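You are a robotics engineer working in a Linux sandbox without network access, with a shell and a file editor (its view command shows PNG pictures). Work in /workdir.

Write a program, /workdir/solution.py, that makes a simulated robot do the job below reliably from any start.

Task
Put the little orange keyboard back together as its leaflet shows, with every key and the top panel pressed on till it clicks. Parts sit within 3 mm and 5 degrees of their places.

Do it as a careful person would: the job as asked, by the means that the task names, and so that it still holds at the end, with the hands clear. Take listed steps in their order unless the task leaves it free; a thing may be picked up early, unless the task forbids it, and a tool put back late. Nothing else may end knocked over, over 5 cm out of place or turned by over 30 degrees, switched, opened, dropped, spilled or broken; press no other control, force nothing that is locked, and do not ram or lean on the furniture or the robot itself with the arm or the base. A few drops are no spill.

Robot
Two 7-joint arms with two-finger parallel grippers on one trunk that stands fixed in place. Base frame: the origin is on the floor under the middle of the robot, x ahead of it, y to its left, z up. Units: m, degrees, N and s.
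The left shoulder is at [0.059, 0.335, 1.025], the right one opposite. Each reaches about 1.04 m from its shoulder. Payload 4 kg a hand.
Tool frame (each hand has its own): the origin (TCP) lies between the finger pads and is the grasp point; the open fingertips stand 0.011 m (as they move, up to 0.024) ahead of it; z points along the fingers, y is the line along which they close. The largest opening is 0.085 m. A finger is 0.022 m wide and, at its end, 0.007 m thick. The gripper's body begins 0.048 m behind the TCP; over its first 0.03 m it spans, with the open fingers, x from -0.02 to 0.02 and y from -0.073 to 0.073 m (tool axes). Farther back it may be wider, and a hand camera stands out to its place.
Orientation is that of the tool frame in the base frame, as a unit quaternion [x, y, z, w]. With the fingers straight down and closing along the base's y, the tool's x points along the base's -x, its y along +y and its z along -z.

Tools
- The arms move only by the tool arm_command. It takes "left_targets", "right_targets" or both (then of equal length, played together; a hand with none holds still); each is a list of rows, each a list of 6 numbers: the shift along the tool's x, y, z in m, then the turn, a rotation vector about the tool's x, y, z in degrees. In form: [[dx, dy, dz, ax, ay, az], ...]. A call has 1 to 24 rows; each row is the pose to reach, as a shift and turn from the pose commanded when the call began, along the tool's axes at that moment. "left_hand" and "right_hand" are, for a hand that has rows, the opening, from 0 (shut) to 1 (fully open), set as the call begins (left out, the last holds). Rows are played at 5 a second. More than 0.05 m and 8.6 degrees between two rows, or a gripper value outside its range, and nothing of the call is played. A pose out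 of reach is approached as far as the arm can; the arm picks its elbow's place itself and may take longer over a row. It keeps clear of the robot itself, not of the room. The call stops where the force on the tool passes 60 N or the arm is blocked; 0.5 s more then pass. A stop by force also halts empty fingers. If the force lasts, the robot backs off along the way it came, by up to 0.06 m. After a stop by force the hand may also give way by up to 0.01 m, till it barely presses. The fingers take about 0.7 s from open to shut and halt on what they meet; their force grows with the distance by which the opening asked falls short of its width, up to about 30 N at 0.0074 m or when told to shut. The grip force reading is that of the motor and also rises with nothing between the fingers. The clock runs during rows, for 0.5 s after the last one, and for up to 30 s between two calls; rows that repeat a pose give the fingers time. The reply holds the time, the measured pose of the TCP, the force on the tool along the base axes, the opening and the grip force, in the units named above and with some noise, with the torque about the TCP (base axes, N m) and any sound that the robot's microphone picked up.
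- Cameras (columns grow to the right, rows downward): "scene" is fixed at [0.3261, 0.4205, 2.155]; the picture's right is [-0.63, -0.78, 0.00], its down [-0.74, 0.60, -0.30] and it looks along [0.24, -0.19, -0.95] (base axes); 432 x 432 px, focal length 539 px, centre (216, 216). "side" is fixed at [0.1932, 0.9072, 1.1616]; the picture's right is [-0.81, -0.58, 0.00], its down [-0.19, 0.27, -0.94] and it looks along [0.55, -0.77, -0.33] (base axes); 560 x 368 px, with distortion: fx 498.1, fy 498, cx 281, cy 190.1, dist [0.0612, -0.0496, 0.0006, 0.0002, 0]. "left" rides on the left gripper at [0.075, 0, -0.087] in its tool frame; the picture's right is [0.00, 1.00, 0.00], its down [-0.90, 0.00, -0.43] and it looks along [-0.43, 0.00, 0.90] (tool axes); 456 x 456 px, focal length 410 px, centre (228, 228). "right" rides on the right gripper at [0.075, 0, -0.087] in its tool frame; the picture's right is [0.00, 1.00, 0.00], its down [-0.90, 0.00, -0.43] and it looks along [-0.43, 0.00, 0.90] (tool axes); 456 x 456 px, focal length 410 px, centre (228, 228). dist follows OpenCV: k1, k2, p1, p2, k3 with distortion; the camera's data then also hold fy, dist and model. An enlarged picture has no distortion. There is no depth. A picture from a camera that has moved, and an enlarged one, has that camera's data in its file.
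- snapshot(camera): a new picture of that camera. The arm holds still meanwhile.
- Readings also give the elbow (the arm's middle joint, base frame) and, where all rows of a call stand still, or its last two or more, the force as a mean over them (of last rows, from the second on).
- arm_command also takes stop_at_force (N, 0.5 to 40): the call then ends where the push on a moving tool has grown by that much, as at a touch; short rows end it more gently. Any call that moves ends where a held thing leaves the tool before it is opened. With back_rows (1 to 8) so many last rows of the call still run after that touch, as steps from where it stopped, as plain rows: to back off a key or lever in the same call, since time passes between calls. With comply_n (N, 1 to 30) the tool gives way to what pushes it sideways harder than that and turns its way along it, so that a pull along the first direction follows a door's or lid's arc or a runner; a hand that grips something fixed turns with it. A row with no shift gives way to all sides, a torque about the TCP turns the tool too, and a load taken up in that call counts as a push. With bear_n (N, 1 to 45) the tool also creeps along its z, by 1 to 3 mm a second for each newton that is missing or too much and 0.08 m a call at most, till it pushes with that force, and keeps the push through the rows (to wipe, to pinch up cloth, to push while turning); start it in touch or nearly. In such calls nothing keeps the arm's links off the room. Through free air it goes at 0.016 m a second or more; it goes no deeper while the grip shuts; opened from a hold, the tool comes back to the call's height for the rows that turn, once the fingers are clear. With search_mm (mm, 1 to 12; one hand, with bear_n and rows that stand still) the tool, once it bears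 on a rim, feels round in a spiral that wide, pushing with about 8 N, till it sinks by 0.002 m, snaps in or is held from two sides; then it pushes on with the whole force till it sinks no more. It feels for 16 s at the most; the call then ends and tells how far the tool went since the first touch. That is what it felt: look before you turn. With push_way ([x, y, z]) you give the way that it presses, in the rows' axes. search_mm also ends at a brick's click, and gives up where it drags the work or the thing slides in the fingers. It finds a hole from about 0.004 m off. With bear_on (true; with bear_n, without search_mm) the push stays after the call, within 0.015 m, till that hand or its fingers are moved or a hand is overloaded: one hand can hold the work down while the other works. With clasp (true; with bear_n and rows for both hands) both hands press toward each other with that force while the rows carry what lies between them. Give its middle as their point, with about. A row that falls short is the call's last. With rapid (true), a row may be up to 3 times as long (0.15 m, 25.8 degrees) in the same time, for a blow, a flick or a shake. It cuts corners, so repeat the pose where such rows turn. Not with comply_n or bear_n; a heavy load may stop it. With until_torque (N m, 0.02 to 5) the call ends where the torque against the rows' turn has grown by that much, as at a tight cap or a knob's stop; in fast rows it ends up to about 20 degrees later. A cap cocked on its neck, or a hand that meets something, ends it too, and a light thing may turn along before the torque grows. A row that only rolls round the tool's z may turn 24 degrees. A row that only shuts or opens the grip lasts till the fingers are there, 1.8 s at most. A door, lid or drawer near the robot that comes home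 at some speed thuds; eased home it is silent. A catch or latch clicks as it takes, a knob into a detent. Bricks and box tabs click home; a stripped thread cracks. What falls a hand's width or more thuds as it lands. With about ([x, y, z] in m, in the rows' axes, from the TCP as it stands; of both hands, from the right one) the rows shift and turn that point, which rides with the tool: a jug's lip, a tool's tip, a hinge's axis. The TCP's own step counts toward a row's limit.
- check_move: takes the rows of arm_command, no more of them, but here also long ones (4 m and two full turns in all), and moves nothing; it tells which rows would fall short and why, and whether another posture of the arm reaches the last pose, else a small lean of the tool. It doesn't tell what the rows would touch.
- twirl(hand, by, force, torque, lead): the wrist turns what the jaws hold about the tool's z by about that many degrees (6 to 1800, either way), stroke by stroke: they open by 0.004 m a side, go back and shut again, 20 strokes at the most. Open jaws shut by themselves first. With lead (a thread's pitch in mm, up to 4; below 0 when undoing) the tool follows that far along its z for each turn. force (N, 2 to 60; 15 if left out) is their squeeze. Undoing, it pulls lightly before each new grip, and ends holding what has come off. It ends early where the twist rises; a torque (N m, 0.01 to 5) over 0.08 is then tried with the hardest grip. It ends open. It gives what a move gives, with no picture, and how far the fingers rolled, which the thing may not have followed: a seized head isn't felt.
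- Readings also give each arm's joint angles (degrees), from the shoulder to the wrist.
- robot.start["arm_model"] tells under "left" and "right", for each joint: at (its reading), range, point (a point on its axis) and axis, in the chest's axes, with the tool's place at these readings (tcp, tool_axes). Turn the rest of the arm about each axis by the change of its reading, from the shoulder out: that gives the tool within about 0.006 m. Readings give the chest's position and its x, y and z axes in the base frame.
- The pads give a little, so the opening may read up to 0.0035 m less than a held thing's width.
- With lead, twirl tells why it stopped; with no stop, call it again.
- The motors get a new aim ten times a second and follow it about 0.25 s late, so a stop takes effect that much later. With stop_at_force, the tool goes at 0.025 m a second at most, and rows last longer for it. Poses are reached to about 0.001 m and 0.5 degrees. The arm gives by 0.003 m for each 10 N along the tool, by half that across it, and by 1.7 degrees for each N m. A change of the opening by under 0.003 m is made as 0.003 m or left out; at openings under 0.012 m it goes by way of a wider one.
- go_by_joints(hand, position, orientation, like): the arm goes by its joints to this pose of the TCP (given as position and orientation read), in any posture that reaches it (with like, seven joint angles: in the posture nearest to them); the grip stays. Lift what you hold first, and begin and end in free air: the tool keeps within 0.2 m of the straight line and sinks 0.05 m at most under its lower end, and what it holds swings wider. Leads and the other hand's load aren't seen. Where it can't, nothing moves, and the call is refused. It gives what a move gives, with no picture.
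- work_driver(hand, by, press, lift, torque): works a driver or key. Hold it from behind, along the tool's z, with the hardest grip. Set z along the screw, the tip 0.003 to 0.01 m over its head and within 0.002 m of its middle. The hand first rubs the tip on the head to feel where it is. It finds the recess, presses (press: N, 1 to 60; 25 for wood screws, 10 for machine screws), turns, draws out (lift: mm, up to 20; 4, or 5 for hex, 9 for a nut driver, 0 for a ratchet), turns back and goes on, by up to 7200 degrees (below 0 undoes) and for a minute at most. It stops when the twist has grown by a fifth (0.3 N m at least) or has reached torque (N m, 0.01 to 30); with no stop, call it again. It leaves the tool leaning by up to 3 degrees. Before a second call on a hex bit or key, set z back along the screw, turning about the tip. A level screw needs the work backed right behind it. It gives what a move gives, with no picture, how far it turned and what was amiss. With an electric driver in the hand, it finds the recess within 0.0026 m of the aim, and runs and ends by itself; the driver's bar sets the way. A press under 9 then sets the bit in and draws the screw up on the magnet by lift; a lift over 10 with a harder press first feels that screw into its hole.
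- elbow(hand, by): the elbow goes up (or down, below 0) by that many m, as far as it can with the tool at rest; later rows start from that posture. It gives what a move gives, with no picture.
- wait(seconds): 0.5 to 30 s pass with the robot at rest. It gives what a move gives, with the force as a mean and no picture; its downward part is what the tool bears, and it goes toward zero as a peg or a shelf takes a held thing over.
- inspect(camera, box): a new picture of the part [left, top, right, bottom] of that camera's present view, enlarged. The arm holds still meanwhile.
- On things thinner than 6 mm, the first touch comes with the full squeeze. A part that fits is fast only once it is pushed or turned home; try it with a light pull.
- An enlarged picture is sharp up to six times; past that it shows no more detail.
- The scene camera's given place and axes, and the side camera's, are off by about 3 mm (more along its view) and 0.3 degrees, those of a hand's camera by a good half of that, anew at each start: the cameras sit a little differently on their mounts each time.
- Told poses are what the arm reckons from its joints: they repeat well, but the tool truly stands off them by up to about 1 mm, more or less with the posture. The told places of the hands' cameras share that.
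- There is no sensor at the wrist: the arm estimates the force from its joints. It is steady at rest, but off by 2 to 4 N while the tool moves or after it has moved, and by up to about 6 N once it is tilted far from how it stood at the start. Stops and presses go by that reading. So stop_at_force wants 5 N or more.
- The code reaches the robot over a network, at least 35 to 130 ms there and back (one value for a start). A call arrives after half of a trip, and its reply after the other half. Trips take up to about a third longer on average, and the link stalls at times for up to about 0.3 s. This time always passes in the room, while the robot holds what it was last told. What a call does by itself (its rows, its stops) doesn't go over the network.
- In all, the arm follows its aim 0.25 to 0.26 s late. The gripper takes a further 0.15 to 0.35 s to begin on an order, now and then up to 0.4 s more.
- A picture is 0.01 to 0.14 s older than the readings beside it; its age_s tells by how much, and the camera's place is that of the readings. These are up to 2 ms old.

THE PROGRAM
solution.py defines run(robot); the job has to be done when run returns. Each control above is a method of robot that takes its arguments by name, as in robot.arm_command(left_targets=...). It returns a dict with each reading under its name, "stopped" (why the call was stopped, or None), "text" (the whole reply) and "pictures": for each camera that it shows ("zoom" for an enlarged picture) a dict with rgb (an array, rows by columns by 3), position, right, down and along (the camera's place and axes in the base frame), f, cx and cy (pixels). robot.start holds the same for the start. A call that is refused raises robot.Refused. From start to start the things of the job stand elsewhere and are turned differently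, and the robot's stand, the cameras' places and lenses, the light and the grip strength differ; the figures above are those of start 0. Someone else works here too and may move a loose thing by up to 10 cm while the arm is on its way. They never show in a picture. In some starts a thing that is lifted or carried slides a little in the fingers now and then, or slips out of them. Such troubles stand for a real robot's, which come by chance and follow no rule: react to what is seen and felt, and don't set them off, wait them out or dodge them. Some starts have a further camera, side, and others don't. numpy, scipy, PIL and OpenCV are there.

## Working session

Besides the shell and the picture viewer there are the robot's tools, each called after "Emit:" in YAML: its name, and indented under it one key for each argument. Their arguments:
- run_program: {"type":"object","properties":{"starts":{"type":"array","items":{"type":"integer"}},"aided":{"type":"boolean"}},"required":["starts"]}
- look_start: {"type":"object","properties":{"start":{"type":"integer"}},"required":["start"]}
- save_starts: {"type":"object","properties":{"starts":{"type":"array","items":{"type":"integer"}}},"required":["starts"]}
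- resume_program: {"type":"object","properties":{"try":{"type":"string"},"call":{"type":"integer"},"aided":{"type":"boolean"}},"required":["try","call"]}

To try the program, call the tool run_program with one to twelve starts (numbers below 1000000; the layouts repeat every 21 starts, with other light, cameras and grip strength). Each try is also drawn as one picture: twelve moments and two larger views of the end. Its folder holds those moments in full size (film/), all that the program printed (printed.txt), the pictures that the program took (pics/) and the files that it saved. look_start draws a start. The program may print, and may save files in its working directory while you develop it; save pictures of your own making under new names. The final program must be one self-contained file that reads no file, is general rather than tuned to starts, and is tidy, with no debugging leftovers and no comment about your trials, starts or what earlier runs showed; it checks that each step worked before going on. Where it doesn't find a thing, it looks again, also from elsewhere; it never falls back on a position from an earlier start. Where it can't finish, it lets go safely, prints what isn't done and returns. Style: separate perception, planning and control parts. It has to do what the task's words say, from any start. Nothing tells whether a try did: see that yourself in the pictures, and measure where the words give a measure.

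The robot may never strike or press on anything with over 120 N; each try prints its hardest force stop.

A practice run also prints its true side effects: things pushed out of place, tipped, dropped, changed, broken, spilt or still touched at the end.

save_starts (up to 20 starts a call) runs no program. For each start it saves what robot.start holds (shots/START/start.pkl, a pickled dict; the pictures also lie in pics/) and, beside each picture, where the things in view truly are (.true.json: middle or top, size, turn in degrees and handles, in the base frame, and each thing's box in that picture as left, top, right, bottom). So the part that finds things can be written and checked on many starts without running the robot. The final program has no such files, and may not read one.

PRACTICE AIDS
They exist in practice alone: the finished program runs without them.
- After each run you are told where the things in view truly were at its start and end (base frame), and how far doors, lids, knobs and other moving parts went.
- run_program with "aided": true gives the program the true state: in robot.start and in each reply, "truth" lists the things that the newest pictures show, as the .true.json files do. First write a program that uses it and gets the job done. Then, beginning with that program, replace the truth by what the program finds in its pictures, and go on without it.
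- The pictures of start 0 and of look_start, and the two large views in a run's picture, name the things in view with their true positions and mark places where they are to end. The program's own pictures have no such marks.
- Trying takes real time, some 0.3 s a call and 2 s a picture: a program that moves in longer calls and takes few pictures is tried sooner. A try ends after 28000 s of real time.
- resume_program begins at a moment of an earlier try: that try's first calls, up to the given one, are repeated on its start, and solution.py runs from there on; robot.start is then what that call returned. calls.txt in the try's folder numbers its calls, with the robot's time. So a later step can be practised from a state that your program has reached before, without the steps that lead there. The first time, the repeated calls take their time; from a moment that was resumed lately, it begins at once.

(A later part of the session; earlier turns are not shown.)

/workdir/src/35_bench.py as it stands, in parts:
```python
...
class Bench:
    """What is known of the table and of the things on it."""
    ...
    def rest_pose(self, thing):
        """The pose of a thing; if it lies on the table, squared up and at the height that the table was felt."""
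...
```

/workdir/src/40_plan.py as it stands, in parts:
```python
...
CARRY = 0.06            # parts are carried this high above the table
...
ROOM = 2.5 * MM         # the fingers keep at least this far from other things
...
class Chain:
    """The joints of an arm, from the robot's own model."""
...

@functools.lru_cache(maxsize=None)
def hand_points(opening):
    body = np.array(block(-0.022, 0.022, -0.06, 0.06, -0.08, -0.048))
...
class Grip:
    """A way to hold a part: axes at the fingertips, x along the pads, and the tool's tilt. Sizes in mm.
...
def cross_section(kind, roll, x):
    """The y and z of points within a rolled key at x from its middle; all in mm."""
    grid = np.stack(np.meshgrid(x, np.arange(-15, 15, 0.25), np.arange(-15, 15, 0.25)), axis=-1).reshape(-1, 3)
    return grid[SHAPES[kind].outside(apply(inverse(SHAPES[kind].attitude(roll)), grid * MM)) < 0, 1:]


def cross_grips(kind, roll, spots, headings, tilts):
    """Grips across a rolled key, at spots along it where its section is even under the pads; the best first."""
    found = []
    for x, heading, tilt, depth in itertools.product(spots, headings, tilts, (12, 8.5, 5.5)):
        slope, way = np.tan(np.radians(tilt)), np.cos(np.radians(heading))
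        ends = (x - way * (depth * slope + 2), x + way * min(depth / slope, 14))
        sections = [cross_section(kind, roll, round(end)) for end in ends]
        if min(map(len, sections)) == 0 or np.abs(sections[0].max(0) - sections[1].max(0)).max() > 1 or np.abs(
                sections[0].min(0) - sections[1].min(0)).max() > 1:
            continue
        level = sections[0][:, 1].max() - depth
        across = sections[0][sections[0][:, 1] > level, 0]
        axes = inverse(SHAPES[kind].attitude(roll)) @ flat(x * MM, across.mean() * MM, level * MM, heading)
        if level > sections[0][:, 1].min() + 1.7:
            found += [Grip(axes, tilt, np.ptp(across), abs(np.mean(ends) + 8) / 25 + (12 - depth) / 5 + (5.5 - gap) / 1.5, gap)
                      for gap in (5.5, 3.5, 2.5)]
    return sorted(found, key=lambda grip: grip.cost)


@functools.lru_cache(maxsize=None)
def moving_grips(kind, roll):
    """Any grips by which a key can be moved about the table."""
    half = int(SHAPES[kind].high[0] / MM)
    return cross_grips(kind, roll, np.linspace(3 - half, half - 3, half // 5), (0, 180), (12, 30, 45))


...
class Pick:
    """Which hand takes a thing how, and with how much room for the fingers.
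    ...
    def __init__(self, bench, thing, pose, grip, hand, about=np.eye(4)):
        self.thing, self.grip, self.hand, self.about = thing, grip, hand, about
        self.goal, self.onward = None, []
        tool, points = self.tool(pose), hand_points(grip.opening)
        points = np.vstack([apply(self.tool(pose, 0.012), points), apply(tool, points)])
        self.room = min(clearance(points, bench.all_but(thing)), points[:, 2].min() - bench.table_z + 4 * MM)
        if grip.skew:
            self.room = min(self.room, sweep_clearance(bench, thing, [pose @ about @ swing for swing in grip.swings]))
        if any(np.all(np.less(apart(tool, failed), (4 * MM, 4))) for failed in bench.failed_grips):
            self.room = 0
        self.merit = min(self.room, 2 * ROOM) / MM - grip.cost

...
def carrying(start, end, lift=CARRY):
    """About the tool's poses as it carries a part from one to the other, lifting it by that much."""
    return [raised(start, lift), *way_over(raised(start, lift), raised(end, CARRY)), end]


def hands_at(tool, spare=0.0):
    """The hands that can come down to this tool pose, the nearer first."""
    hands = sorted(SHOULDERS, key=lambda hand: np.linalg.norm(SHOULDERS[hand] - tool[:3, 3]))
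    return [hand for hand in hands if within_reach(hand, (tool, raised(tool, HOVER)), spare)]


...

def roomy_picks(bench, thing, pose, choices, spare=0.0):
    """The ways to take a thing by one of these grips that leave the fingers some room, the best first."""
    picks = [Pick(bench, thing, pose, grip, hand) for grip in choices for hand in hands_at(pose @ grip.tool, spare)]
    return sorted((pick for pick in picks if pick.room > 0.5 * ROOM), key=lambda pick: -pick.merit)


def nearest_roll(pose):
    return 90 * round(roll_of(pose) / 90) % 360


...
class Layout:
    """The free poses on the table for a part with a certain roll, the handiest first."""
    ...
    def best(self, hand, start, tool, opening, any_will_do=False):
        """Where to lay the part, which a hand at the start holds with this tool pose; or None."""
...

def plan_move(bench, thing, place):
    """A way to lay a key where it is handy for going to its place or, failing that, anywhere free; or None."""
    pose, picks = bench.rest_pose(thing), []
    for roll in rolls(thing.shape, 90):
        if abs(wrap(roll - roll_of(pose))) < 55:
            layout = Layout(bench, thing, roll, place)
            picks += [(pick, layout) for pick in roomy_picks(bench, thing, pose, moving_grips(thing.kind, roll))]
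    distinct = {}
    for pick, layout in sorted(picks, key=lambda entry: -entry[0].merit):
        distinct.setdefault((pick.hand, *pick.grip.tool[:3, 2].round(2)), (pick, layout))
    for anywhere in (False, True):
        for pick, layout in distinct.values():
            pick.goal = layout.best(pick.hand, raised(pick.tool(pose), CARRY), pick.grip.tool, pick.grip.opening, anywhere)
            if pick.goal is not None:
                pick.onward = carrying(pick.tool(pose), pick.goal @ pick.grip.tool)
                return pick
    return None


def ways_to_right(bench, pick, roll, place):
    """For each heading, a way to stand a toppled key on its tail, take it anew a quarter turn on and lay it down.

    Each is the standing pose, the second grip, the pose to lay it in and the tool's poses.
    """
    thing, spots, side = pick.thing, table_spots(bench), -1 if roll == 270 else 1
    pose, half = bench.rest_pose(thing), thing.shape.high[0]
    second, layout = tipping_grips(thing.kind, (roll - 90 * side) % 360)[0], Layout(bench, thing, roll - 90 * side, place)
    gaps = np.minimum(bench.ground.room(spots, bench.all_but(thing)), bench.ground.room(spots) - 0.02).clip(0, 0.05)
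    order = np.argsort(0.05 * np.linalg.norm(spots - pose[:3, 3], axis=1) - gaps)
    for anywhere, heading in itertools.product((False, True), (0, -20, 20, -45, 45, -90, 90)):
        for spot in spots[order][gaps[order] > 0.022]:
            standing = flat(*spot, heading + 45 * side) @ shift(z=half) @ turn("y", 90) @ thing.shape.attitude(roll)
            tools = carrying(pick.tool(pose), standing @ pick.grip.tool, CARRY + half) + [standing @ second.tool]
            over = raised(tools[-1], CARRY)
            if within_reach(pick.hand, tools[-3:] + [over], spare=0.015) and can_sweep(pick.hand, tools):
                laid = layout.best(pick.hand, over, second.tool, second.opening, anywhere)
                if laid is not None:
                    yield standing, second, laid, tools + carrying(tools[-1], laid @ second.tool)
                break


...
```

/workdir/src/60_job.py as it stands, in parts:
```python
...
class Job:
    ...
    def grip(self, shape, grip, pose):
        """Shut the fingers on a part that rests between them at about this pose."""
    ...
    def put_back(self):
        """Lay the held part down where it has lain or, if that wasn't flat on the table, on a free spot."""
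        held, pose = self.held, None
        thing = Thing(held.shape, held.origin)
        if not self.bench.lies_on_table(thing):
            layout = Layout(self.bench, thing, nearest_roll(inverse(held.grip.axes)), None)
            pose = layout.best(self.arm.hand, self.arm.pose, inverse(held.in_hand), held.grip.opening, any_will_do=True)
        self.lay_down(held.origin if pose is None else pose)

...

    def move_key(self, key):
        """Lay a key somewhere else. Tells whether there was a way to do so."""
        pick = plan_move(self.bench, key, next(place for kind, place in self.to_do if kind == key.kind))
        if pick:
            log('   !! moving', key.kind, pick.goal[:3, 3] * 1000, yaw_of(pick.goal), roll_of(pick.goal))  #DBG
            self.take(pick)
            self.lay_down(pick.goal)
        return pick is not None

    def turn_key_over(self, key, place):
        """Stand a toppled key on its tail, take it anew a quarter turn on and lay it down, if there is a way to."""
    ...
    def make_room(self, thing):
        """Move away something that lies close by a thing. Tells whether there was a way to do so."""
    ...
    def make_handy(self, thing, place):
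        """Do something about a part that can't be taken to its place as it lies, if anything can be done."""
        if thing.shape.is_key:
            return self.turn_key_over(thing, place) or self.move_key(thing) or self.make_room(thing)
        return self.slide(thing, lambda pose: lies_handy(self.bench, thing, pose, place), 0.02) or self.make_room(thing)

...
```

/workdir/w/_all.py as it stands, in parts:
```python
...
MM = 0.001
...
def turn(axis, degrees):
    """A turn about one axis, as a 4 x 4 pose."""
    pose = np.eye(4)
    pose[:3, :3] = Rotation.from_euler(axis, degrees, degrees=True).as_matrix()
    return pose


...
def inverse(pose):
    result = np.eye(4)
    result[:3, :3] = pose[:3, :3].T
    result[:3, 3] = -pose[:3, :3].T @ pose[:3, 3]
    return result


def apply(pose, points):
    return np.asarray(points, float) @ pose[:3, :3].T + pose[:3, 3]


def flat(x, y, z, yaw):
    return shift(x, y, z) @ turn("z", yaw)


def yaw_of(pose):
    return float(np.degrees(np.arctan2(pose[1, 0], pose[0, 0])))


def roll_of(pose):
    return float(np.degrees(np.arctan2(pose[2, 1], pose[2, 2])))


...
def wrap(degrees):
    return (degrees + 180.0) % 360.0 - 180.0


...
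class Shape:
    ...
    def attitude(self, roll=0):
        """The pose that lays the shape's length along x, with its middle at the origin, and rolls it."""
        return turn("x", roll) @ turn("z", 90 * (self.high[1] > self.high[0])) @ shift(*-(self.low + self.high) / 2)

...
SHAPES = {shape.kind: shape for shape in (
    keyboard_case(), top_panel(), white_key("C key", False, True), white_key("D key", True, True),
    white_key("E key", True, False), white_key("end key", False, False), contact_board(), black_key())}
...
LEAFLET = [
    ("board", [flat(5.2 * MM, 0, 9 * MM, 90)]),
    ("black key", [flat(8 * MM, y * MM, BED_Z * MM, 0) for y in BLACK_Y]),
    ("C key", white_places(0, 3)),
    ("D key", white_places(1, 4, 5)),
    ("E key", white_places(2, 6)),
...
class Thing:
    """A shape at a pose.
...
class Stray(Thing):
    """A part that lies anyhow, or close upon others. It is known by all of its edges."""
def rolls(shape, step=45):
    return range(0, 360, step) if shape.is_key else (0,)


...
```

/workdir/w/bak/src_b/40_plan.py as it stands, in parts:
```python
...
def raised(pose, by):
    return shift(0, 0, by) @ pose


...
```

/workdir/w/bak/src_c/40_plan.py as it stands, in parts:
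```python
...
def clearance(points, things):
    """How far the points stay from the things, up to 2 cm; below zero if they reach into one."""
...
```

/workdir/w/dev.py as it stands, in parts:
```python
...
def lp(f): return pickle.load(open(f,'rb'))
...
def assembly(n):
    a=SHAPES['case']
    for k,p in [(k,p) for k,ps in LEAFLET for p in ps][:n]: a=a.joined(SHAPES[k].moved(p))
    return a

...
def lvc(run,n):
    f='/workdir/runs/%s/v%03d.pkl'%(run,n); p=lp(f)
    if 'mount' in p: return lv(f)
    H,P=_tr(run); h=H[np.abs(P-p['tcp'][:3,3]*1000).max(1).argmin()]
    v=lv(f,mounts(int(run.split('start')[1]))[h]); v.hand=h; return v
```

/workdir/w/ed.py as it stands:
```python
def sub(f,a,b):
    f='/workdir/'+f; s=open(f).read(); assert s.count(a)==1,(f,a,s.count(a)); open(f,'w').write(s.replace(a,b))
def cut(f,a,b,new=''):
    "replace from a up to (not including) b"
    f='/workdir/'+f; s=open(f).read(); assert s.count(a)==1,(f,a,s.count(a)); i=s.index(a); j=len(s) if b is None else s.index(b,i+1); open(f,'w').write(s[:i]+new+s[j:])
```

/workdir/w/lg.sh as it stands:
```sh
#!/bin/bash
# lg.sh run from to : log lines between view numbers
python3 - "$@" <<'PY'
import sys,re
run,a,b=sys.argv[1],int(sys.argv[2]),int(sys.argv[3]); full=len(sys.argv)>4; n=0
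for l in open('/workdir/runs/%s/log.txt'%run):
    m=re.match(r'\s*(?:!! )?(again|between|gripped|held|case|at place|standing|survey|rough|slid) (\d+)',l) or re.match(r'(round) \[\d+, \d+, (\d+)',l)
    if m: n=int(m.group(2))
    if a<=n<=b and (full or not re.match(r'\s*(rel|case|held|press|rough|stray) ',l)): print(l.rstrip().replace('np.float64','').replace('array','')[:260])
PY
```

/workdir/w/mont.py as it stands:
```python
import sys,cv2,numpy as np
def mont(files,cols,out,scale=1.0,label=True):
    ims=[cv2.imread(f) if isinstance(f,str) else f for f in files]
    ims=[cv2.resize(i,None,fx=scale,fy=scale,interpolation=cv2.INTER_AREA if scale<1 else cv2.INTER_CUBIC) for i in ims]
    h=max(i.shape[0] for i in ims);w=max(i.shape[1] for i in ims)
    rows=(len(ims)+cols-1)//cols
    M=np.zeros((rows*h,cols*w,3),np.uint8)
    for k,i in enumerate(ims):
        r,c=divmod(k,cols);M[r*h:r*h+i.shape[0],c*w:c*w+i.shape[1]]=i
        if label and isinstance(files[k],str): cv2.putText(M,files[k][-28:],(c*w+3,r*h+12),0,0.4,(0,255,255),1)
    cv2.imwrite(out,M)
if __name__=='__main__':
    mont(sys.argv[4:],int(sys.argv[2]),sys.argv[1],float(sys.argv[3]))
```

Emit:
run_program:
  starts: [16,17,1,2,5,8]

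```text
start 16: the program ran to its end; ended at 1464 s after 978 calls; force stops 0; side effects: none; picture: runs/033_start16/film.png
truly, at the start (base frame, m): keyboard case middle [0.727, 0.09, 0.764], turned -86.0 degrees; contact board middle [0.932, 0.347, 0.745], turned -99.0 degrees; black key middle [0.83, 0.476, 0.753], turned -91.0 degrees; black key middle [0.631, 0.523, 0.753], turned -85.0 degrees; black key middle [0.721, -0.287, 0.753], turned -87.0 degrees; black key middle [0.592, -0.263, 0.753], turned -92.0 degrees; black key middle [0.581, -0.389, 0.753], turned -105.0 degrees; white key middle [0.653, -0.128, 0.748], turned -95.0 degrees; white key middle [0.714, 0.241, 0.748], turned -90.0 degrees; white key middle [0.708, 0.359, 0.748], turned -91.0 degrees; white key middle [0.609, 0.4, 0.748], turned -90.0 degrees; white key middle [0.652, -0.068, 0.748], turned -88.0 degrees; white key middle [0.713, -0.222, 0.748], turned -85.0 degrees; white key middle [0.711, -0.172, 0.748], turned -90.0 degrees; white key middle [0.664, 0.299, 0.748], turned -94.0 degrees; top panel middle [0.844, -0.162, 0.749], turned -92.0 degrees
truly, at the end (base frame, m): keyboard case middle [0.677, 0.085, 0.764], turned -86.0 degrees; contact board middle [0.682, 0.086, 0.753], turned 94.0 degrees; black key middle [0.689, 0.039, 0.773], turned -86.0 degrees; black key middle [0.68, 0.156, 0.773], turned -86.0 degrees; black key middle [0.685, 0.086, 0.773], turned -86.0 degrees; black key middle [0.682, 0.133, 0.773], turned -85.0 degrees; black key middle [0.687, 0.062, 0.773], turned -86.0 degrees; white key middle [0.661, 0.096, 0.768], turned -86.0 degrees; white key middle [0.657, 0.143, 0.768], turned -86.0 degrees; white key middle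 [0.659, 0.119, 0.768], turned -85.0 degrees; white key middle [0.656, 0.166, 0.768], turned -86.0 degrees; white key middle [0.663, 0.072, 0.768], turned -85.0 degrees; white key middle [0.665, 0.049, 0.768], turned -85.0 degrees; white key middle [0.667, 0.025, 0.768], turned -86.0 degrees; white key middle [0.668, 0.002, 0.768], turned -86.0 degrees; top panel middle [0.742, 0.09, 0.787], turned -86.0 degrees
11       !! 108.300 stopped in row 1 (left hand): the held thing left the tool; the commanded pose is now the measured one
drops at [0, 1, 5, 7, 13, 14]
12       !! 114.900 stopped in row 4 (left hand): the held thing left the tool; the commanded pose is now the measured one
12    !! slip board [900.49 343.54 745.87] from [900.45 343.57 740.57]
15 TROUBLE the board left the fingers
25    !! forced drop 1 black key 0.310
28 TROUBLE forced drop
66    !! moving black key [800.   406.55 745.64] 0.000 -90.000
71    !! righting black key [589.51 230.49 786.59] [800.   420.   740.29] 0.000 -0.000
81    !! forced drop 5 black key 0.980
84 TROUBLE forced drop
84    !! righting black key [540.   353.45 786.59] [820.   300.   740.29] 0.000 0.000
86       !! 510.800 stopped in row 5 (left hand): the held thing left the tool; the commanded pose is now the measured one
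86    !! slip black key [739.76  30.49 785.93] from [739.91  30.53 769.47]
89 TROUBLE the black key left the fingers
89    !! moving black key [820.   313.45 745.64] 0.000 90.000
94    !! righting black key [540.   253.45 786.59] [820.   300.   740.29] 0.000 0.000
98       !! 598.400 stopped in row 24 (left hand): the held thing left the tool; the commanded pose is now the measured one
98    !! slip black key [758.41 290.48 838.74] from [539.39 253.84 785.73]
101 TROUBLE the black key left the fingers
101    !! moving black key [840.   313.45 745.64] 0.000 90.000
106    !! righting black key [540.   253.45 786.59] [840.   320.   740.29] 0.000 0.000
137    !! forced drop 7 C key 0.930
140 TROUBLE forced drop
140    !! righting C key [585.66  34.34 810.29] [840.   300.   740.29] 0.000 -0.000
211    !! forced drop 13 end key 0.560
214 TROUBLE forced drop
214    !! righting end key [574.34  45.66 810.29] [680.   268.   751.39] 0.000 90.000
221    !! righting end key [605.66 425.66 810.29] [680.   260.   740.29] 0.000 0.000
239       !! 1323.500 stopped in row 3 (left hand): the held thing left the tool; the commanded pose is now the measured one
247    !! forced drop 14 panel 0.490
250 TROUBLE forced drop

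start 17: the program ran to its end; ended at 1211 s after 852 calls; force stops 0; side effects: none; picture: runs/033_start17/film.png
truly, at the start (base frame, m): keyboard case middle [0.673, 0.087, 0.764], turned -86.0 degrees; contact board middle [0.86, 0.37, 0.745], turned -94.0 degrees; black key middle [0.733, 0.469, 0.753], turned -77.0 degrees; black key middle [0.757, 0.556, 0.753], turned -79.0 degrees; black key middle [0.738, -0.276, 0.753], turned -99.0 degrees; black key middle [0.687, -0.319, 0.753], turned -79.0 degrees; black key middle [0.651, -0.367, 0.753], turned -78.0 degrees; white key middle [0.712, -0.114, 0.748], turned -88.0 degrees; white key middle [0.66, 0.253, 0.748], turned -82.0 degrees; white key middle [0.674, 0.366, 0.748], turned -86.0 degrees; white key middle [0.685, 0.419, 0.748], turned -96.0 degrees; white key middle [0.681, -0.07, 0.748], turned -92.0 degrees; white key middle [0.695, -0.219, 0.748], turned -89.0 degrees; white key middle [0.711, -0.172, 0.748], turned -90.0 degrees; white key middle [0.715, 0.303, 0.748], turned -89.0 degrees; top panel middle [0.885, -0.21, 0.749], turned -118.0 degrees
truly, at the end (base frame, m): keyboard case middle [0.684, 0.071, 0.764], turned -88.0 degrees; contact board middle [0.689, 0.072, 0.753], turned 92.0 degrees; black key middle [0.693, 0.048, 0.773], turned -88.0 degrees; black key middle [0.689, 0.142, 0.773], turned -87.0 degrees; black key middle [0.694, 0.025, 0.773], turned -87.0 degrees; black key middle [0.69, 0.119, 0.773], turned -87.0 degrees; black key middle [0.692, 0.072, 0.773], turned -87.0 degrees; white key middle [0.665, 0.153, 0.768], turned -88.0 degrees; white key middle [0.669, 0.059, 0.768], turned -88.0 degrees; white key middle [0.667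, 0.106, 0.768], turned -87.0 degrees; white key middle [0.668, 0.082, 0.768], turned -87.0 degrees; white key middle [0.67, 0.035, 0.768], turned -88.0 degrees; white key middle [0.666, 0.129, 0.768], turned -88.0 degrees; white key middle [0.671, 0.012, 0.768], turned -88.0 degrees; white key middle [0.672, -0.011, 0.768], turned -88.0 degrees; top panel middle [0.749, 0.074, 0.787], turned -87.0 degrees
9       !! 96.000 stopped in row 1 (left hand): the held thing left the tool; the commanded pose is now the measured one
drops at [0, 1, 2, 10, 13]
10    !! forced drop 0 board 0.570
13 TROUBLE forced drop
13    !! moving D key [600.   500.   739.19] 0.000 0.000
31    !! forced drop 1 black key 0.380
34 TROUBLE forced drop
46    !! forced drop 2 black key 0.500
49 TROUBLE forced drop
68    !! moving black key [700.   240.   739.19] 0.000 0.000
83       !! 474.500 stopped in row 3 (left hand): the held thing left the tool; the commanded pose is now the measured one
84    !! moving black key [840.   -60.   739.19] 0.000 0.000
101       !! 589.200 stopped in row 10 (left hand): the held thing left the tool; the commanded pose is now the measured one
101    !! slip C key [660.23 218.4  799.77] from [684.21 418.36 739.4 ]
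104 TROUBLE the C key left the fingers
118    !! moving C key [660.   240.   739.19] 0.000 0.000
153    !! moving D key [ 680.   -100.    739.19] 0.000 0.000
162       !! 869.700 stopped in row 4 (right hand): the held thing left the tool; the commanded pose is now the measured one
162    !! slip D key [ 679.41 -101.17  744.2 ] from [ 679.38 -101.14  739.19]
165 TROUBLE the D key left the fingers
198    !! forced drop 13 end key 0.920
201 TROUBLE forced drop
201    !! moving end key [ 660.   -100.    739.19] 0.000 0.000
220       !! 1141.500 stopped in row 4 (right hand): the held thing left the tool; the commanded pose is now the measured one
220    !! slip panel [ 860.93 -175.04  798.57] from [ 883.85 -209.23  739.22]
223 TROUBLE the panel left the fingers

start 1: the program ran to its end; ended at 1087 s after 773 calls; force stops 0; side effects: none; picture: runs/033_start1/film.png
truly, at the start (base frame, m): keyboard case middle [0.714, 0.081, 0.764], turned -89.0 degrees; contact board middle [0.834, 0.367, 0.745], turned -96.0 degrees; black key middle [0.735, 0.477, 0.753], turned -79.0 degrees; black key middle [0.616, 0.523, 0.753], turned -55.0 degrees; black key middle [0.647, -0.265, 0.753], turned -101.0 degrees; black key middle [0.692, -0.333, 0.753], turned -89.0 degrees; black key middle [0.588, -0.386, 0.753], turned -60.0 degrees; white key middle [0.728, -0.119, 0.748], turned -85.0 degrees; white key middle [0.665, 0.248, 0.748], turned -82.0 degrees; white key middle [0.716, 0.349, 0.748], turned -90.0 degrees; white key middle [0.648, 0.406, 0.748], turned -97.0 degrees; white key middle [0.727, -0.068, 0.748], turned -87.0 degrees; white key middle [0.707, -0.217, 0.748], turned -94.0 degrees; white key middle [0.669, -0.166, 0.748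], turned -89.0 degrees; white key middle [0.715, 0.303, 0.748], turned -89.0 degrees; top panel middle [0.882, -0.204, 0.749], turned -70.0 degrees
truly, at the end (base frame, m): keyboard case middle [0.697, 0.078, 0.764], turned -89.0 degrees; contact board middle [0.702, 0.078, 0.753], turned 92.0 degrees; black key middle [0.703, 0.148, 0.773], turned -89.0 degrees; black key middle [0.706, 0.031, 0.773], turned -89.0 degrees; black key middle [0.703, 0.125, 0.773], turned -89.0 degrees; black key middle [0.705, 0.078, 0.773], turned -89.0 degrees; black key middle [0.705, 0.054, 0.773], turned -89.0 degrees; white key middle [0.681, 0.089, 0.768], turned -89.0 degrees; white key middle [0.68, 0.136, 0.768], turned -88.0 degrees; white key middle [0.68, 0.113, 0.768], turned -89.0 degrees; white key middle [0.679, 0.16, 0.768], turned -89.0 degrees; white key middle [0.681, 0.066, 0.768], turned -89.0 degrees; white key middle [0.682, 0.042, 0.768], turned -89.0 degrees; white key middle [0.683, 0.019, 0.768], turned -89.0 degrees; white key middle [0.683, -0.005, 0.768], turned -88.0 degrees; top panel middle [0.761, 0.079, 0.787], turned -89.0 degrees
8       !! 88.900 stopped in row 1 (left hand): the held thing left the tool; the commanded pose is now the measured one
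drops at [0, 1, 2, 10, 13]
9    !! forced drop 0 board 0.510
12 TROUBLE forced drop
12    !! moving D key [600.   240.   740.68] 0.000 0.000
28    !! forced drop 1 black key 0.640
31 TROUBLE forced drop
43    !! forced drop 2 black key 0.780
46 TROUBLE forced drop
46    !! righting black key [554.32 312.19 786.98] [740.   260.   740.68] 0.000 0.000
118    !! slid 118 D key [ 0.03 -0.04 -0.05 -0.   -2.37  0.01] 0.989
137    !! forced drop 10 D key 0.620
140 TROUBLE forced drop
140    !! moving D key [700.   -80.   740.68] 0.000 0.000
179    !! forced drop 13 end key 0.880
182 TROUBLE forced drop
182    !! moving end key [700.   -80.   740.68] 0.000 0.000
198       !! 1006.700 stopped in row 3 (left hand): the held thing left the tool; the commanded pose is now the measured one
200       !! 1028.800 stopped in row 3 (right hand): the held thing left the tool; the commanded pose is now the measured one

start 2: the program ran to its end; ended at 495 s after 243 calls; force stops 0; side effects: none; picture: runs/033_start2/film.png
truly, at the start (base frame, m): keyboard case middle [0.698, 0.085, 0.764], turned -87.0 degrees; contact board middle [0.857, 0.366, 0.745], turned -98.0 degrees; black key middle [0.728, 0.476, 0.753], turned -84.0 degrees; black key middle [0.701, 0.555, 0.753], turned -102.0 degrees; black key middle [0.721, -0.28, 0.753], turned -98.0 degrees; black key middle [0.737, -0.315, 0.753], turned -92.0 degrees; black key middle [0.769, -0.387, 0.753], turned -111.0 degrees; white key middle [0.7, -0.122, 0.748], turned -98.0 degrees; white key middle [0.723, 0.244, 0.748], turned -76.0 degrees; white key middle [0.703, 0.366, 0.748], turned -86.0 degrees; white key middle [0.651, 0.418, 0.748], turned -88.0 degrees; white key middle [0.731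, -0.071, 0.748], turned -90.0 degrees; white key middle [0.681, -0.231, 0.748], turned -84.0 degrees; white key middle [0.698, -0.179, 0.748], turned -85.0 degrees; white key middle [0.732, 0.315, 0.748], turned -85.0 degrees; top panel middle [0.849, -0.211, 0.749], turned -89.0 degrees
truly, at the end (base frame, m): keyboard case middle [0.698, 0.085, 0.764], turned -87.0 degrees; contact board middle [0.704, 0.086, 0.753], turned 93.0 degrees; black key middle [0.702, 0.156, 0.773], turned -87.0 degrees; black key middle [0.701, 0.555, 0.753], turned -102.0 degrees; black key middle [0.707, 0.065, 0.771], turned 84.0 degrees; black key middle [0.737, -0.315, 0.753], turned -92.0 degrees; black key middle [0.769, -0.387, 0.753], turned -111.0 degrees; white key middle [0.7, -0.122, 0.748], turned -98.0 degrees; white key middle [0.723, 0.244, 0.748], turned -76.0 degrees; white key middle [0.703, 0.366, 0.748], turned -86.0 degrees; white key middle [0.651, 0.418, 0.748], turned -88.0 degrees; white key middle [0.731, -0.071, 0.748], turned -90.0 degrees; white key middle [0.681, -0.231, 0.748], turned -84.0 degrees; white key middle [0.698, -0.179, 0.748], turned -85.0 degrees; white key middle [0.732, 0.315, 0.748], turned -85.0 degrees; top panel middle [0.849, -0.211, 0.749], turned -89.0 degrees
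9 TROUBLE the board doesn't lie as it did
drops at [0, 2, 3, 7, 13, 14]
12    !! forced drop 0 board 0.920
15 TROUBLE forced drop
33    !! forced drop 2 black key 0.730
55 TROUBLE forced drop
58 TROUBLE no black key can be taken
61 TROUBLE no black key can be taken
64 TROUBLE no black key can be taken
67 TROUBLE no black key can be taken
70 TROUBLE no black key can be taken
73 TROUBLE no black key can be taken
76 TROUBLE no black key can be taken
Not finished: no black key can be taken. Still to be put on: black key, black key, black key, black key, C key, C key, D key, D key, D key, E key, E key, end key, panel.

start 5: the program ran to its end; ended at 1293 s after 917 calls; force stops 0; side effects: none; picture: runs/033_start5/film.png
truly, at the start (base frame, m): keyboard case middle [0.726, 0.081, 0.764], turned -91.0 degrees; contact board middle [0.864, 0.247, 0.745], turned -82.0 degrees; black key middle [0.63, 0.464, 0.753], turned -84.0 degrees; black key middle [0.615, 0.515, 0.753], turned -93.0 degrees; black key middle [0.724, -0.269, 0.753], turned -80.0 degrees; black key middle [0.741, -0.316, 0.753], turned -75.0 degrees; black key middle [0.664, -0.369, 0.753], turned -89.0 degrees; white key middle [0.728, -0.122, 0.748], turned -89.0 degrees; white key middle [0.738, 0.253, 0.748], turned -86.0 degrees; white key middle [0.742, 0.371, 0.748], turned -89.0 degrees; white key middle [0.698, 0.419, 0.748], turned -97.0 degrees; white key middle [0.693, -0.074, 0.748], turned -89.0 degrees; white key middle [0.711, -0.224, 0.748], turned -92.0 degrees; white key middle [0.701, -0.181, 0.748], turned -90.0 degrees; white key middle [0.732, 0.331, 0.748], turned -90.0 degrees; top panel middle [0.875, -0.211, 0.749], turned -95.0 degrees
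truly, at the end (base frame, m): keyboard case middle [0.69, 0.102, 0.764], turned -88.0 degrees; contact board middle [0.695, 0.102, 0.753], turned -88.0 degrees; black key middle [0.696, 0.172, 0.773], turned -88.0 degrees; black key middle [0.698, 0.102, 0.773], turned -88.0 degrees; black key middle [0.696, 0.149, 0.773], turned -88.0 degrees; black key middle [0.699, 0.055, 0.773], turned -88.0 degrees; black key middle [0.698, 0.078, 0.773], turned -88.0 degrees; white key middle [0.674, 0.113, 0.768], turned -88.0 degrees; white key middle [0.675, 0.09, 0.768], turned -89.0 degrees; white key middle [0.676, 0.043, 0.768], turned -88.0 degrees; white key middle [0.672, 0.183, 0.768], turned -88.0 degrees; white key middle [0.672, 0.16, 0.768], turned -88.0 degrees; white key middle [0.675, 0.066, 0.768], turned -88.0 degrees; white key middle [0.673, 0.137, 0.768], turned -88.0 degrees; white key middle [0.677, 0.019, 0.768], turned -88.0 degrees; top panel middle [0.754, 0.104, 0.787], turned -88.0 degrees
drops at [0, 3, 5, 7, 12, 14]
9    !! forced drop 0 board 0.730
12 TROUBLE forced drop
32    !! slid 32 black key [ 0.02  0.11 -0.03 -0.01  4.05 -0.26] 0.993
37    !! press again black key
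41    !! forced drop 3 black key 0.630
44 TROUBLE forced drop
57    !! slid 57 black key [-0.1  -0.01 -0.04 -0.01  2.46  0.03] 1.000
65    !! moving black key [840.   -60.   740.02] 0.000 0.000
74    !! forced drop 5 black key 0.280
77 TROUBLE forced drop
79    !! moving black key [840.   -60.   740.02] 0.000 0.000
102    !! caught C key 2 1.240 5.567
111    !! forced drop 7 C key 0.270
114 TROUBLE forced drop
114    !! moving C key [ 740.   -128.    751.12] 0.000 -90.000
119    !! righting C key [ 534.34 -245.66  810.02] [ 740.   -280.    740.02] 0.000 -0.000
156    !! moving D key [ 720.   -240.    740.02] 0.000 0.000
165       !! 878.000 stopped in row 11 (right hand): the held thing left the tool; the commanded pose is now the measured one
165    !! slip D key [717.22 -17.5  799.98] from [ 720.16 -239.21  740.3 ]
168 TROUBLE the D key left the fingers
169       !! 911.400 stopped in row 3 (left hand): the held thing left the tool; the commanded pose is now the measured one
191    !! moving E key [740.   400.   740.02] 0.000 0.000
194       !! 1023.300 stopped in row 4 (left hand): the held thing left the tool; the commanded pose is now the measured one
194    !! slip E key [739.32 400.45 800.15] from [741.43 371.39 740.38]
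197 TROUBLE the E key left the fingers
200    !! forced drop 12 E key 0.160
203 TROUBLE forced drop
223       !! 1159.800 stopped in row 1 (left hand): the held thing left the tool; the commanded pose is now the measured one
231    !! forced drop 14 panel 0.920
234 TROUBLE forced drop

start 8: the program ran to its end; ended at 951 s after 693 calls; force stops 0; side effects: none; picture: runs/033_start8/film.png
truly, at the start (base frame, m): keyboard case middle [0.735, 0.109, 0.764], turned -89.0 degrees; contact board middle [0.891, 0.381, 0.745], turned -77.0 degrees; black key middle [0.786, 0.347, 0.753], turned -100.0 degrees; black key middle [0.777, 0.476, 0.753], turned -107.0 degrees; black key middle [0.775, -0.242, 0.753], turned -107.0 degrees; black key middle [0.642, -0.296, 0.753], turned -78.0 degrees; black key middle [0.774, -0.304, 0.753], turned -92.0 degrees; white key middle [0.74, -0.124, 0.748], turned -95.0 degrees; white key middle [0.731, 0.253, 0.748], turned -91.0 degrees; white key middle [0.635, 0.358, 0.748], turned -79.0 degrees; white key middle [0.711, 0.413, 0.748], turned -89.0 degrees; white key middle [0.619, -0.059, 0.748], turned -83.0 degrees; white key middle [0.627, -0.231, 0.748], turned -80.0 degrees; white key middle [0.693, -0.18, 0.748], turned -90.0 degrees; white key middle [0.743, 0.298, 0.748], turned -87.0 degrees; top panel middle [0.876, -0.22, 0.749], turned -93.0 degrees
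truly, at the end (base frame, m): keyboard case middle [0.736, 0.111, 0.764], turned -90.0 degrees; contact board middle [0.742, 0.111, 0.753], turned -90.0 degrees; black key middle [0.744, 0.181, 0.773], turned -90.0 degrees; black key middle [0.744, 0.158, 0.773], turned -90.0 degrees; black key middle [0.744, 0.111, 0.773], turned -90.0 degrees; black key middle [0.745, 0.087, 0.773], turned -90.0 degrees; black key middle [0.745, 0.064, 0.773], turned -90.0 degrees; white key middle [0.721, 0.122, 0.768], turned -90.0 degrees; white key middle [0.721, 0.075, 0.768], turned -89.0 degrees; white key middle [0.721, 0.146, 0.768], turned -90.0 degrees; white key middle [0.721, 0.193, 0.768], turned -90.0 degrees; white key middle [0.721, 0.169, 0.768], turned -90.0 degrees; white key middle [0.721, 0.099, 0.768], turned -90.0 degrees; white key middle [0.721, 0.052, 0.768], turned -90.0 degrees; white key middle [0.72, 0.022, 0.776], turned 95.0 degrees; top panel middle [0.876, -0.22, 0.749], turned -93.0 degrees
drops at [4, 5, 7, 13, 14]
46    !! forced drop 4 black key 0.490
49 TROUBLE forced drop
56    !! slid 56 black key [ 0.25 -0.04  1.6   0.   -0.    0.06] 0.944
58    !! moving black key [ 580.   -106.55  745.37] 0.000 90.000
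63    !! righting black key [ 530.49 -150.49  786.32] [ 580.   -120.    740.02] 0.000 0.000
73    !! forced drop 5 black key 0.560
76 TROUBLE forced drop
76    !! righting black key [550.49 210.49 786.32] [ 580.   -120.    740.02] 0.000 -0.000
106    !! forced drop 7 C key 0.530
109 TROUBLE forced drop
175    !! forced drop 13 end key 0.880
178 TROUBLE forced drop
181 TROUBLE no end key can be taken
184 TROUBLE no end key can be taken
187 TROUBLE no end key can be taken
190 TROUBLE no end key can be taken
193 TROUBLE no end key can be taken
196 TROUBLE no end key can be taken
199 TROUBLE no end key can be taken
Not finished: no end key can be taken. Still to be put on: end key, panel.
```

```bash
cd /workdir; w/lg.sh 033_start2 33 61 | cut -c1-220; w/lg.sh 033_start8 175 184 full| cut -c1-220; cd w; cat > t28.py <<'E'
from dev import *
ims=[]
for run,ns in (('033_start2',(56,57,58)),('033_start8',(179,180,181))):
    for n in ns:
        v=lvc(run,n); ims.append(cv2.resize(v.rgb[...,::-1].astype(np.uint8),None,fx=2.5,fy=2.5,interpolation=cv2.INTER_CUBIC)[250:850,270:870])
cv2.imwrite('a.png',np.vstack([np.hstack(ims[:3]),np.hstack(ims[3:])]))
E
rm -f a.png; python3 t28.py
```

```text
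   gripped 33 [ 0.26  0.42  0.28  0.05 -0.01  0.12] 1.000
   !! forced drop 2 black key 0.730
round [34, 35, 36] black key [708.01  23.   799.81] ['black key', 'black key', 'black key', 'black key'] []
survey 37 0.678 0.023 ['black key', 'black key', 'black key', 'black key']
      posture right inf 0.500 [-5.62 17.57 -0.02 92.09  0.01 70.35  5.63]
      posture left inf 0.500 [ 25.76  38.12   0.19  51.34  11.45  67.76 -27.86]
survey 38 0.740 0.080 ['black key', 'black key', 'black key', 'black key']
survey 39 0.600 0.080 ['black key', 'black key', 'black key', 'black key']
      posture left inf 0.500 [-5.63 17.54 -0.02 92.13  0.   70.32  5.59]
      posture right inf 0.500 [ 22.06  35.36   0.17  56.31  10.08  64.89 -24.31]
survey 40 0.740 -0.120 ['black key', 'black key', 'black key', 'black key']
survey 41 0.600 -0.120 ['black key', 'black key', 'black key', 'black key']
      posture right inf 0.500 [-5.62 17.57 -0.02 92.09  0.01 70.35  5.63]
      posture left inf 0.500 [ 14.48  42.15   0.11  43.84   6.49  69.42 -15.39]
survey 42 0.800 0.180 ['black key', 'black key', 'black key', 'black key']
      posture left inf 0.500 [-5.63 17.54 -0.02 92.13  0.   70.32  5.59]
      posture right inf 0.500 [ 12.61  41.23   0.09  45.58   5.68  68.4  -13.46]
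survey 43 0.800 -0.200 ['black key', 'black key', 'black key', 'black key']
      posture right inf 0.500 [-5.62 17.57 -0.02 92.09  0.01 70.35  5.63]
      posture left inf 0.500 [ 5.4  29.39  0.04 66.57  2.67 58.74 -6.26]
survey 44 0.740 0.280 ['black key', 'black key', 'black key', 'black key']
survey 45 0.600 0.280 ['black key', 'black key', 'black key', 'black key']
      posture right inf 0.500 [ 0.96 29.06  0.01 67.13  0.46 58.4  -1.09]
survey 46 0.740 -0.320 ['black key', 'black key', 'black key', 'black key']
survey 47 0.600 -0.320 ['black key', 'black key', 'black key', 'black key']
      posture left inf 0.500 [-4.86 44.78 -0.03 38.78 -2.16 71.1   5.06]
survey 48 0.830 0.380 ['black key', 'black key', 'black key', 'black key']
      posture left inf 0.500 [-5.63 17.54 -0.02 92.13  0.   70.32  5.59]
      posture right inf 0.500 [-8.72 43.69 -0.06 40.92 -3.92 70.28  9.2 ]
survey 49 0.820 -0.420 ['black key', 'black key', 'black key', 'black key']
      posture right inf 0.500 [-5.62 17.57 -0.02 92.09  0.01 70.35  5.63]
      posture left inf 0.500 [-16.41  32.23  -0.13  61.79  -7.78  61.67  18.51]
survey 50 0.740 0.480 ['black key', 'black key', 'black key', 'black key']
survey 51 0.600 0.480 ['black key', 'black key', 'black key', 'black key']
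      posture left inf 0.500 [-11.09  49.25  39.56  34.43 -43.15  80.46  32.38]
survey 52 0.800 0.560 ['black key', 'black key', 'black key', 'black key']
      posture left inf 0.500 [ 34.15  39.49   0.48  77.07  19.8   43.65 -45.87]
round [53, 54, 55] black key [678.01  23.  ] [] [('black key', ([705.66,  54.33, 779.74]), ([  -6.5 ,   -0.54, -125.35]))]
TROUBLE forced drop
round [56, 57, 58] black key [705.66  54.33 779.74] [] [('black key', ([705.56,  54.58, 779.58]), ([  -6.31,   -0.48, -125.66]))]
TROUBLE no black key can be taken
round [59, 60, 61] black key [705.56  54.58 779.58] [] [('black key', ([705.43,  54.56, 779.51]), ([  -6.34,   -0.4 , -125.67]))]
TROUBLE no black key can be taken
   gripped 175 [ 0.43 -0.04 -0.14 -0.    0.15 -0.07] 1.000
   !! forced drop 13 end key 0.880
   rough 176 end key [((0.35), -33), ((0.56), 7), ((0.52), -36), ((0.44), -179), ((0.39), -13), ((0.68), -164), ((0.45), -111), ((0.88), -54)]
   stray end key [719.25  26.76 782.7 ] ypr [  6.41  -2.8  151.2 ] 0.957 87.517
round [176, 177, 178] end key [723.75  60.29 800.02] [] [('end key', ([719.25,  26.76, 782.7 ]), ([  6.41,  -2.8 , 151.2 ]))]
TROUBLE forced drop
round [179, 180, 181] end key [719.25  26.76 782.7 ] [] [('end key', ([719.1 ,  26.58, 782.7 ]), ([  6.3 ,  -2.71, 151.32]))]
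TROUBLE no end key can be taken
round [182, 183, 184] end key [719.1   26.58 782.7 ] [] [('end key', ([719.04,  26.73, 783.44]), ([  6.3 ,  -2.74, 151.38]))]
TROUBLE no end key can be taken
```

View /workdir/w/a.png

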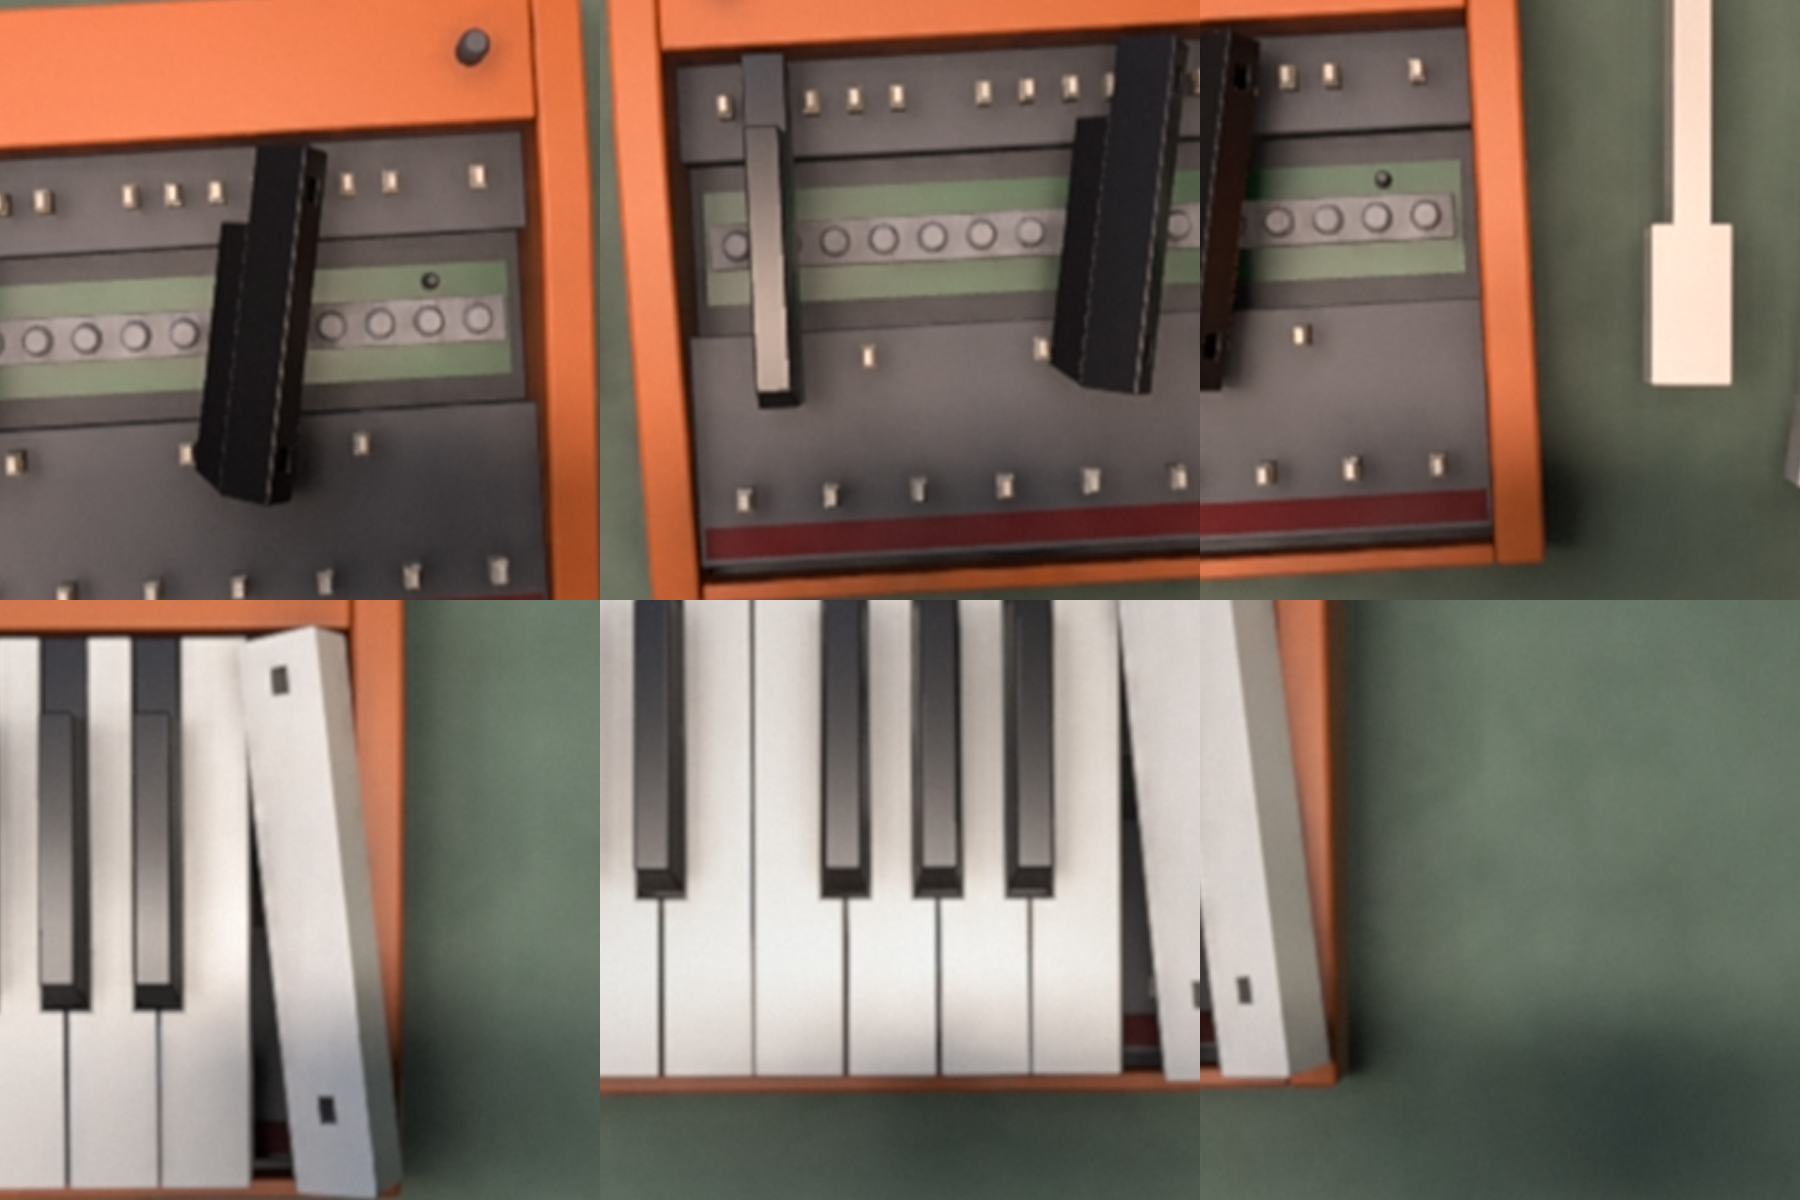

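```bash
cd /workdir && python3 - <<'E'
import sys; sys.path.insert(0,'w')
from ed import *
cut('src/40_plan.py','def cross_grips(','@functools.lru_cache(maxsize=None)\ndef moving_grips','''def cross_grips(kind, roll, spots, headings, tilts):
    """Grips across a rolled key, at spots along it where its section is even under the pads; the best first."""
    found = []
    for x, heading, tilt, depth in itertools.product(spots, headings, tilts, (20, 17, 14.5, 12, 8.5, 5.5)):
        slope, way = np.tan(np.radians(tilt)), np.cos(np.radians(heading))
        ends = (x - way * (depth * slope + 2), x + way * min(depth / slope, 14))
        near, far = (cross_section(kind, roll, round(end)) for end in ends)
        if min(len(near), len(far)) == 0 or np.abs([near.max(0) - far.max(0), near.min(0) - far.min(0)]).max() > 1:
            continue
        level = near[:, 1].max() - depth
        across, higher = (near[near[:, 1] > level + by, 0] for by in (0, 2))
        middle, width = (across.min() + across.max()) / 2, np.ptp(across)
        if level > near[:, 1].min() + 1.7 and width - np.ptp(higher) < 1.1:
            axes = inverse(SHAPES[kind].attitude(roll)) @ flat(x * MM, middle * MM, level * MM, heading)
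            cost = abs(np.mean(ends) + 8) / 25 + abs(12 - depth) / 5
            found += [Grip(axes, tilt, width, cost + (5.5 - gap) / 1.5, gap) for gap in (5.5, 3.5, 2.5)]
    return sorted(found, key=lambda grip: grip.cost)


''')
cut('src/40_plan.py','def roomy_picks(','def nearest_roll(','''def roomy_picks(bench, thing, pose, choices, spare=0.0, room=0.5 * ROOM):
    """The ways to take a thing by one of these grips that leave the fingers that much room, the best first."""
    picks = [Pick(bench, thing, pose, grip, hand) for grip in choices for hand in hands_at(pose @ grip.tool, spare)]
    return sorted((pick for pick in picks if pick.room > room), key=lambda pick: -pick.merit)


''')
cut('src/40_plan.py','def plan_move(','def ways_to_right(','''def plan_move(bench, thing, place, anyhow=False):
    """A way to lay a key where it is handy for going to its place or, failing that, anywhere free; or None.

    It is taken by two faces or, if anyhow will do, also by two edges and with the fingers grazing other things.
    """
    pose, picks = bench.rest_pose(thing), []
    for roll in rolls(thing.shape, 15 if anyhow else 90):
        if abs(wrap(roll - roll_of(pose))) < (35 if anyhow else 55):
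            choices = moving_grips(thing.kind, roll)
            picks += [(pick, roll) for pick in roomy_picks(bench, thing, pose, choices, room=-MM if anyhow else 0.5 * ROOM)]
    distinct, layouts = {}, functools.lru_cache(lambda roll: Layout(bench, thing, roll, place))
    for pick, roll in sorted(picks, key=lambda entry: -entry[0].merit):
        distinct.setdefault((pick.hand, *pick.grip.tool[:3, 2].round(2)), (pick, roll))
    for anywhere in (anyhow, True):
        for pick, roll in distinct.values():
            tool = pick.tool(pose)
            pick.goal = layouts(roll).best(pick.hand, raised(tool, CARRY), pick.grip.tool, pick.grip.opening, anywhere)
            if pick.goal is not None:
                pick.onward = carrying(tool, pick.goal @ pick.grip.tool)
                return pick
    return None


''')
sub('src/40_plan.py','''            self.room = 0
''','''            self.room = min(self.room, 0) - MM
''')
sub('src/60_job.py','''    def move_key(self, key):
        """Lay a key somewhere else. Tells whether there was a way to do so."""
        pick = plan_move(self.bench, key, next(place for kind, place in self.to_do if kind == key.kind))''','''    def move_key(self, key, anyhow=False):
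        """Lay a key somewhere else. Tells whether there was a way to do so."""
        pick = plan_move(self.bench, key, next(place for kind, place in self.to_do if kind == key.kind), anyhow)''')
sub('src/60_job.py','''            return self.turn_key_over(thing, place) or self.move_key(thing) or self.make_room(thing)
''','''            return (self.turn_key_over(thing, place) or self.move_key(thing) or self.make_room(thing)
                    or self.move_key(thing, anyhow=True))
''')
sub('src/60_job.py','nearest_roll(inverse(held.grip.axes)), None)','roll_of(inverse(held.grip.axes)), None)')
E
cd w; cat > t29.py <<'E'
from dev import *
st=lp('../shots/0/start.pkl'); C={h:Chain(st,h) for h in ('left','right')}
for done,case,kind,p,ypr in ((2,(.698,.085,3),'black key',(705.6,54.5,779.6),(-6.3,-.5,-125.6)),(13,(.736,.111,0.3),'end key',(719.2,26.7,782.7),(6.4,-2.8,151.2))):
    b=Bench(); b.table_z=.74; b.assembly=assembly(done); b.ground.open[40:]=True
    s=Stray(SHAPES[kind].all_round,flat(*np.array(p)/1000,ypr[0])@turn('y',ypr[1])@turn('x',ypr[2]))
    b.things=[Thing(b.assembly,flat(case[0],case[1],.74,case[2])),s]; place=dict(LEAFLET)[kind][-1]
    print(clearance(apply(s.pose,s.shape.points),b.things[:1]))
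    for anyhow in (False,True):
        t0=time.time(); m=plan_move(b,s,place,anyhow)
        print(kind,m and (m.hand,round(m.room*1000,1),m.grip.cost,m.grip.width,m.grip.opening,m.grip.axes[:3,3]*1000,m.tool(s.pose)[:3,:3].T,m.goal[:3,3],round(yaw_of(m.goal)),round(roll_of(m.goal))),time.time()-t0)
E
OMP_NUM_THREADS=1 python3 t29.py
```

```text
-0.0002887227281976011
black key None 4.344762563705444
black key ('left', np.float64(6.8), np.float64(0.00856406460551014), np.float64(0.01575), np.float64(0.02675), array([-10.75,   1.74,  10.71]), array([[ 0.83, -0.3 ,  0.46],
       [-0.1 , -0.91, -0.41],
       [ 0.54,  0.3 , -0.78]]), array([ 0.7 , -0.09,  0.76]), 0, -150) 3.723907709121704
-0.00011958054759114711
end key None 4.125113487243652
end key ('right', np.float64(0.2), np.float64(1.7587058824931132), np.float64(0.02025), np.float64(0.03125), array([-56.69,   2.36,   9.09]), array([[ 0.97,  0.  ,  0.23],
       [ 0.12, -0.85, -0.52],
       [ 0.19,  0.53, -0.83]]), array([ 0.72, -0.05,  0.76]), 0, 120) 17.207560777664185
```

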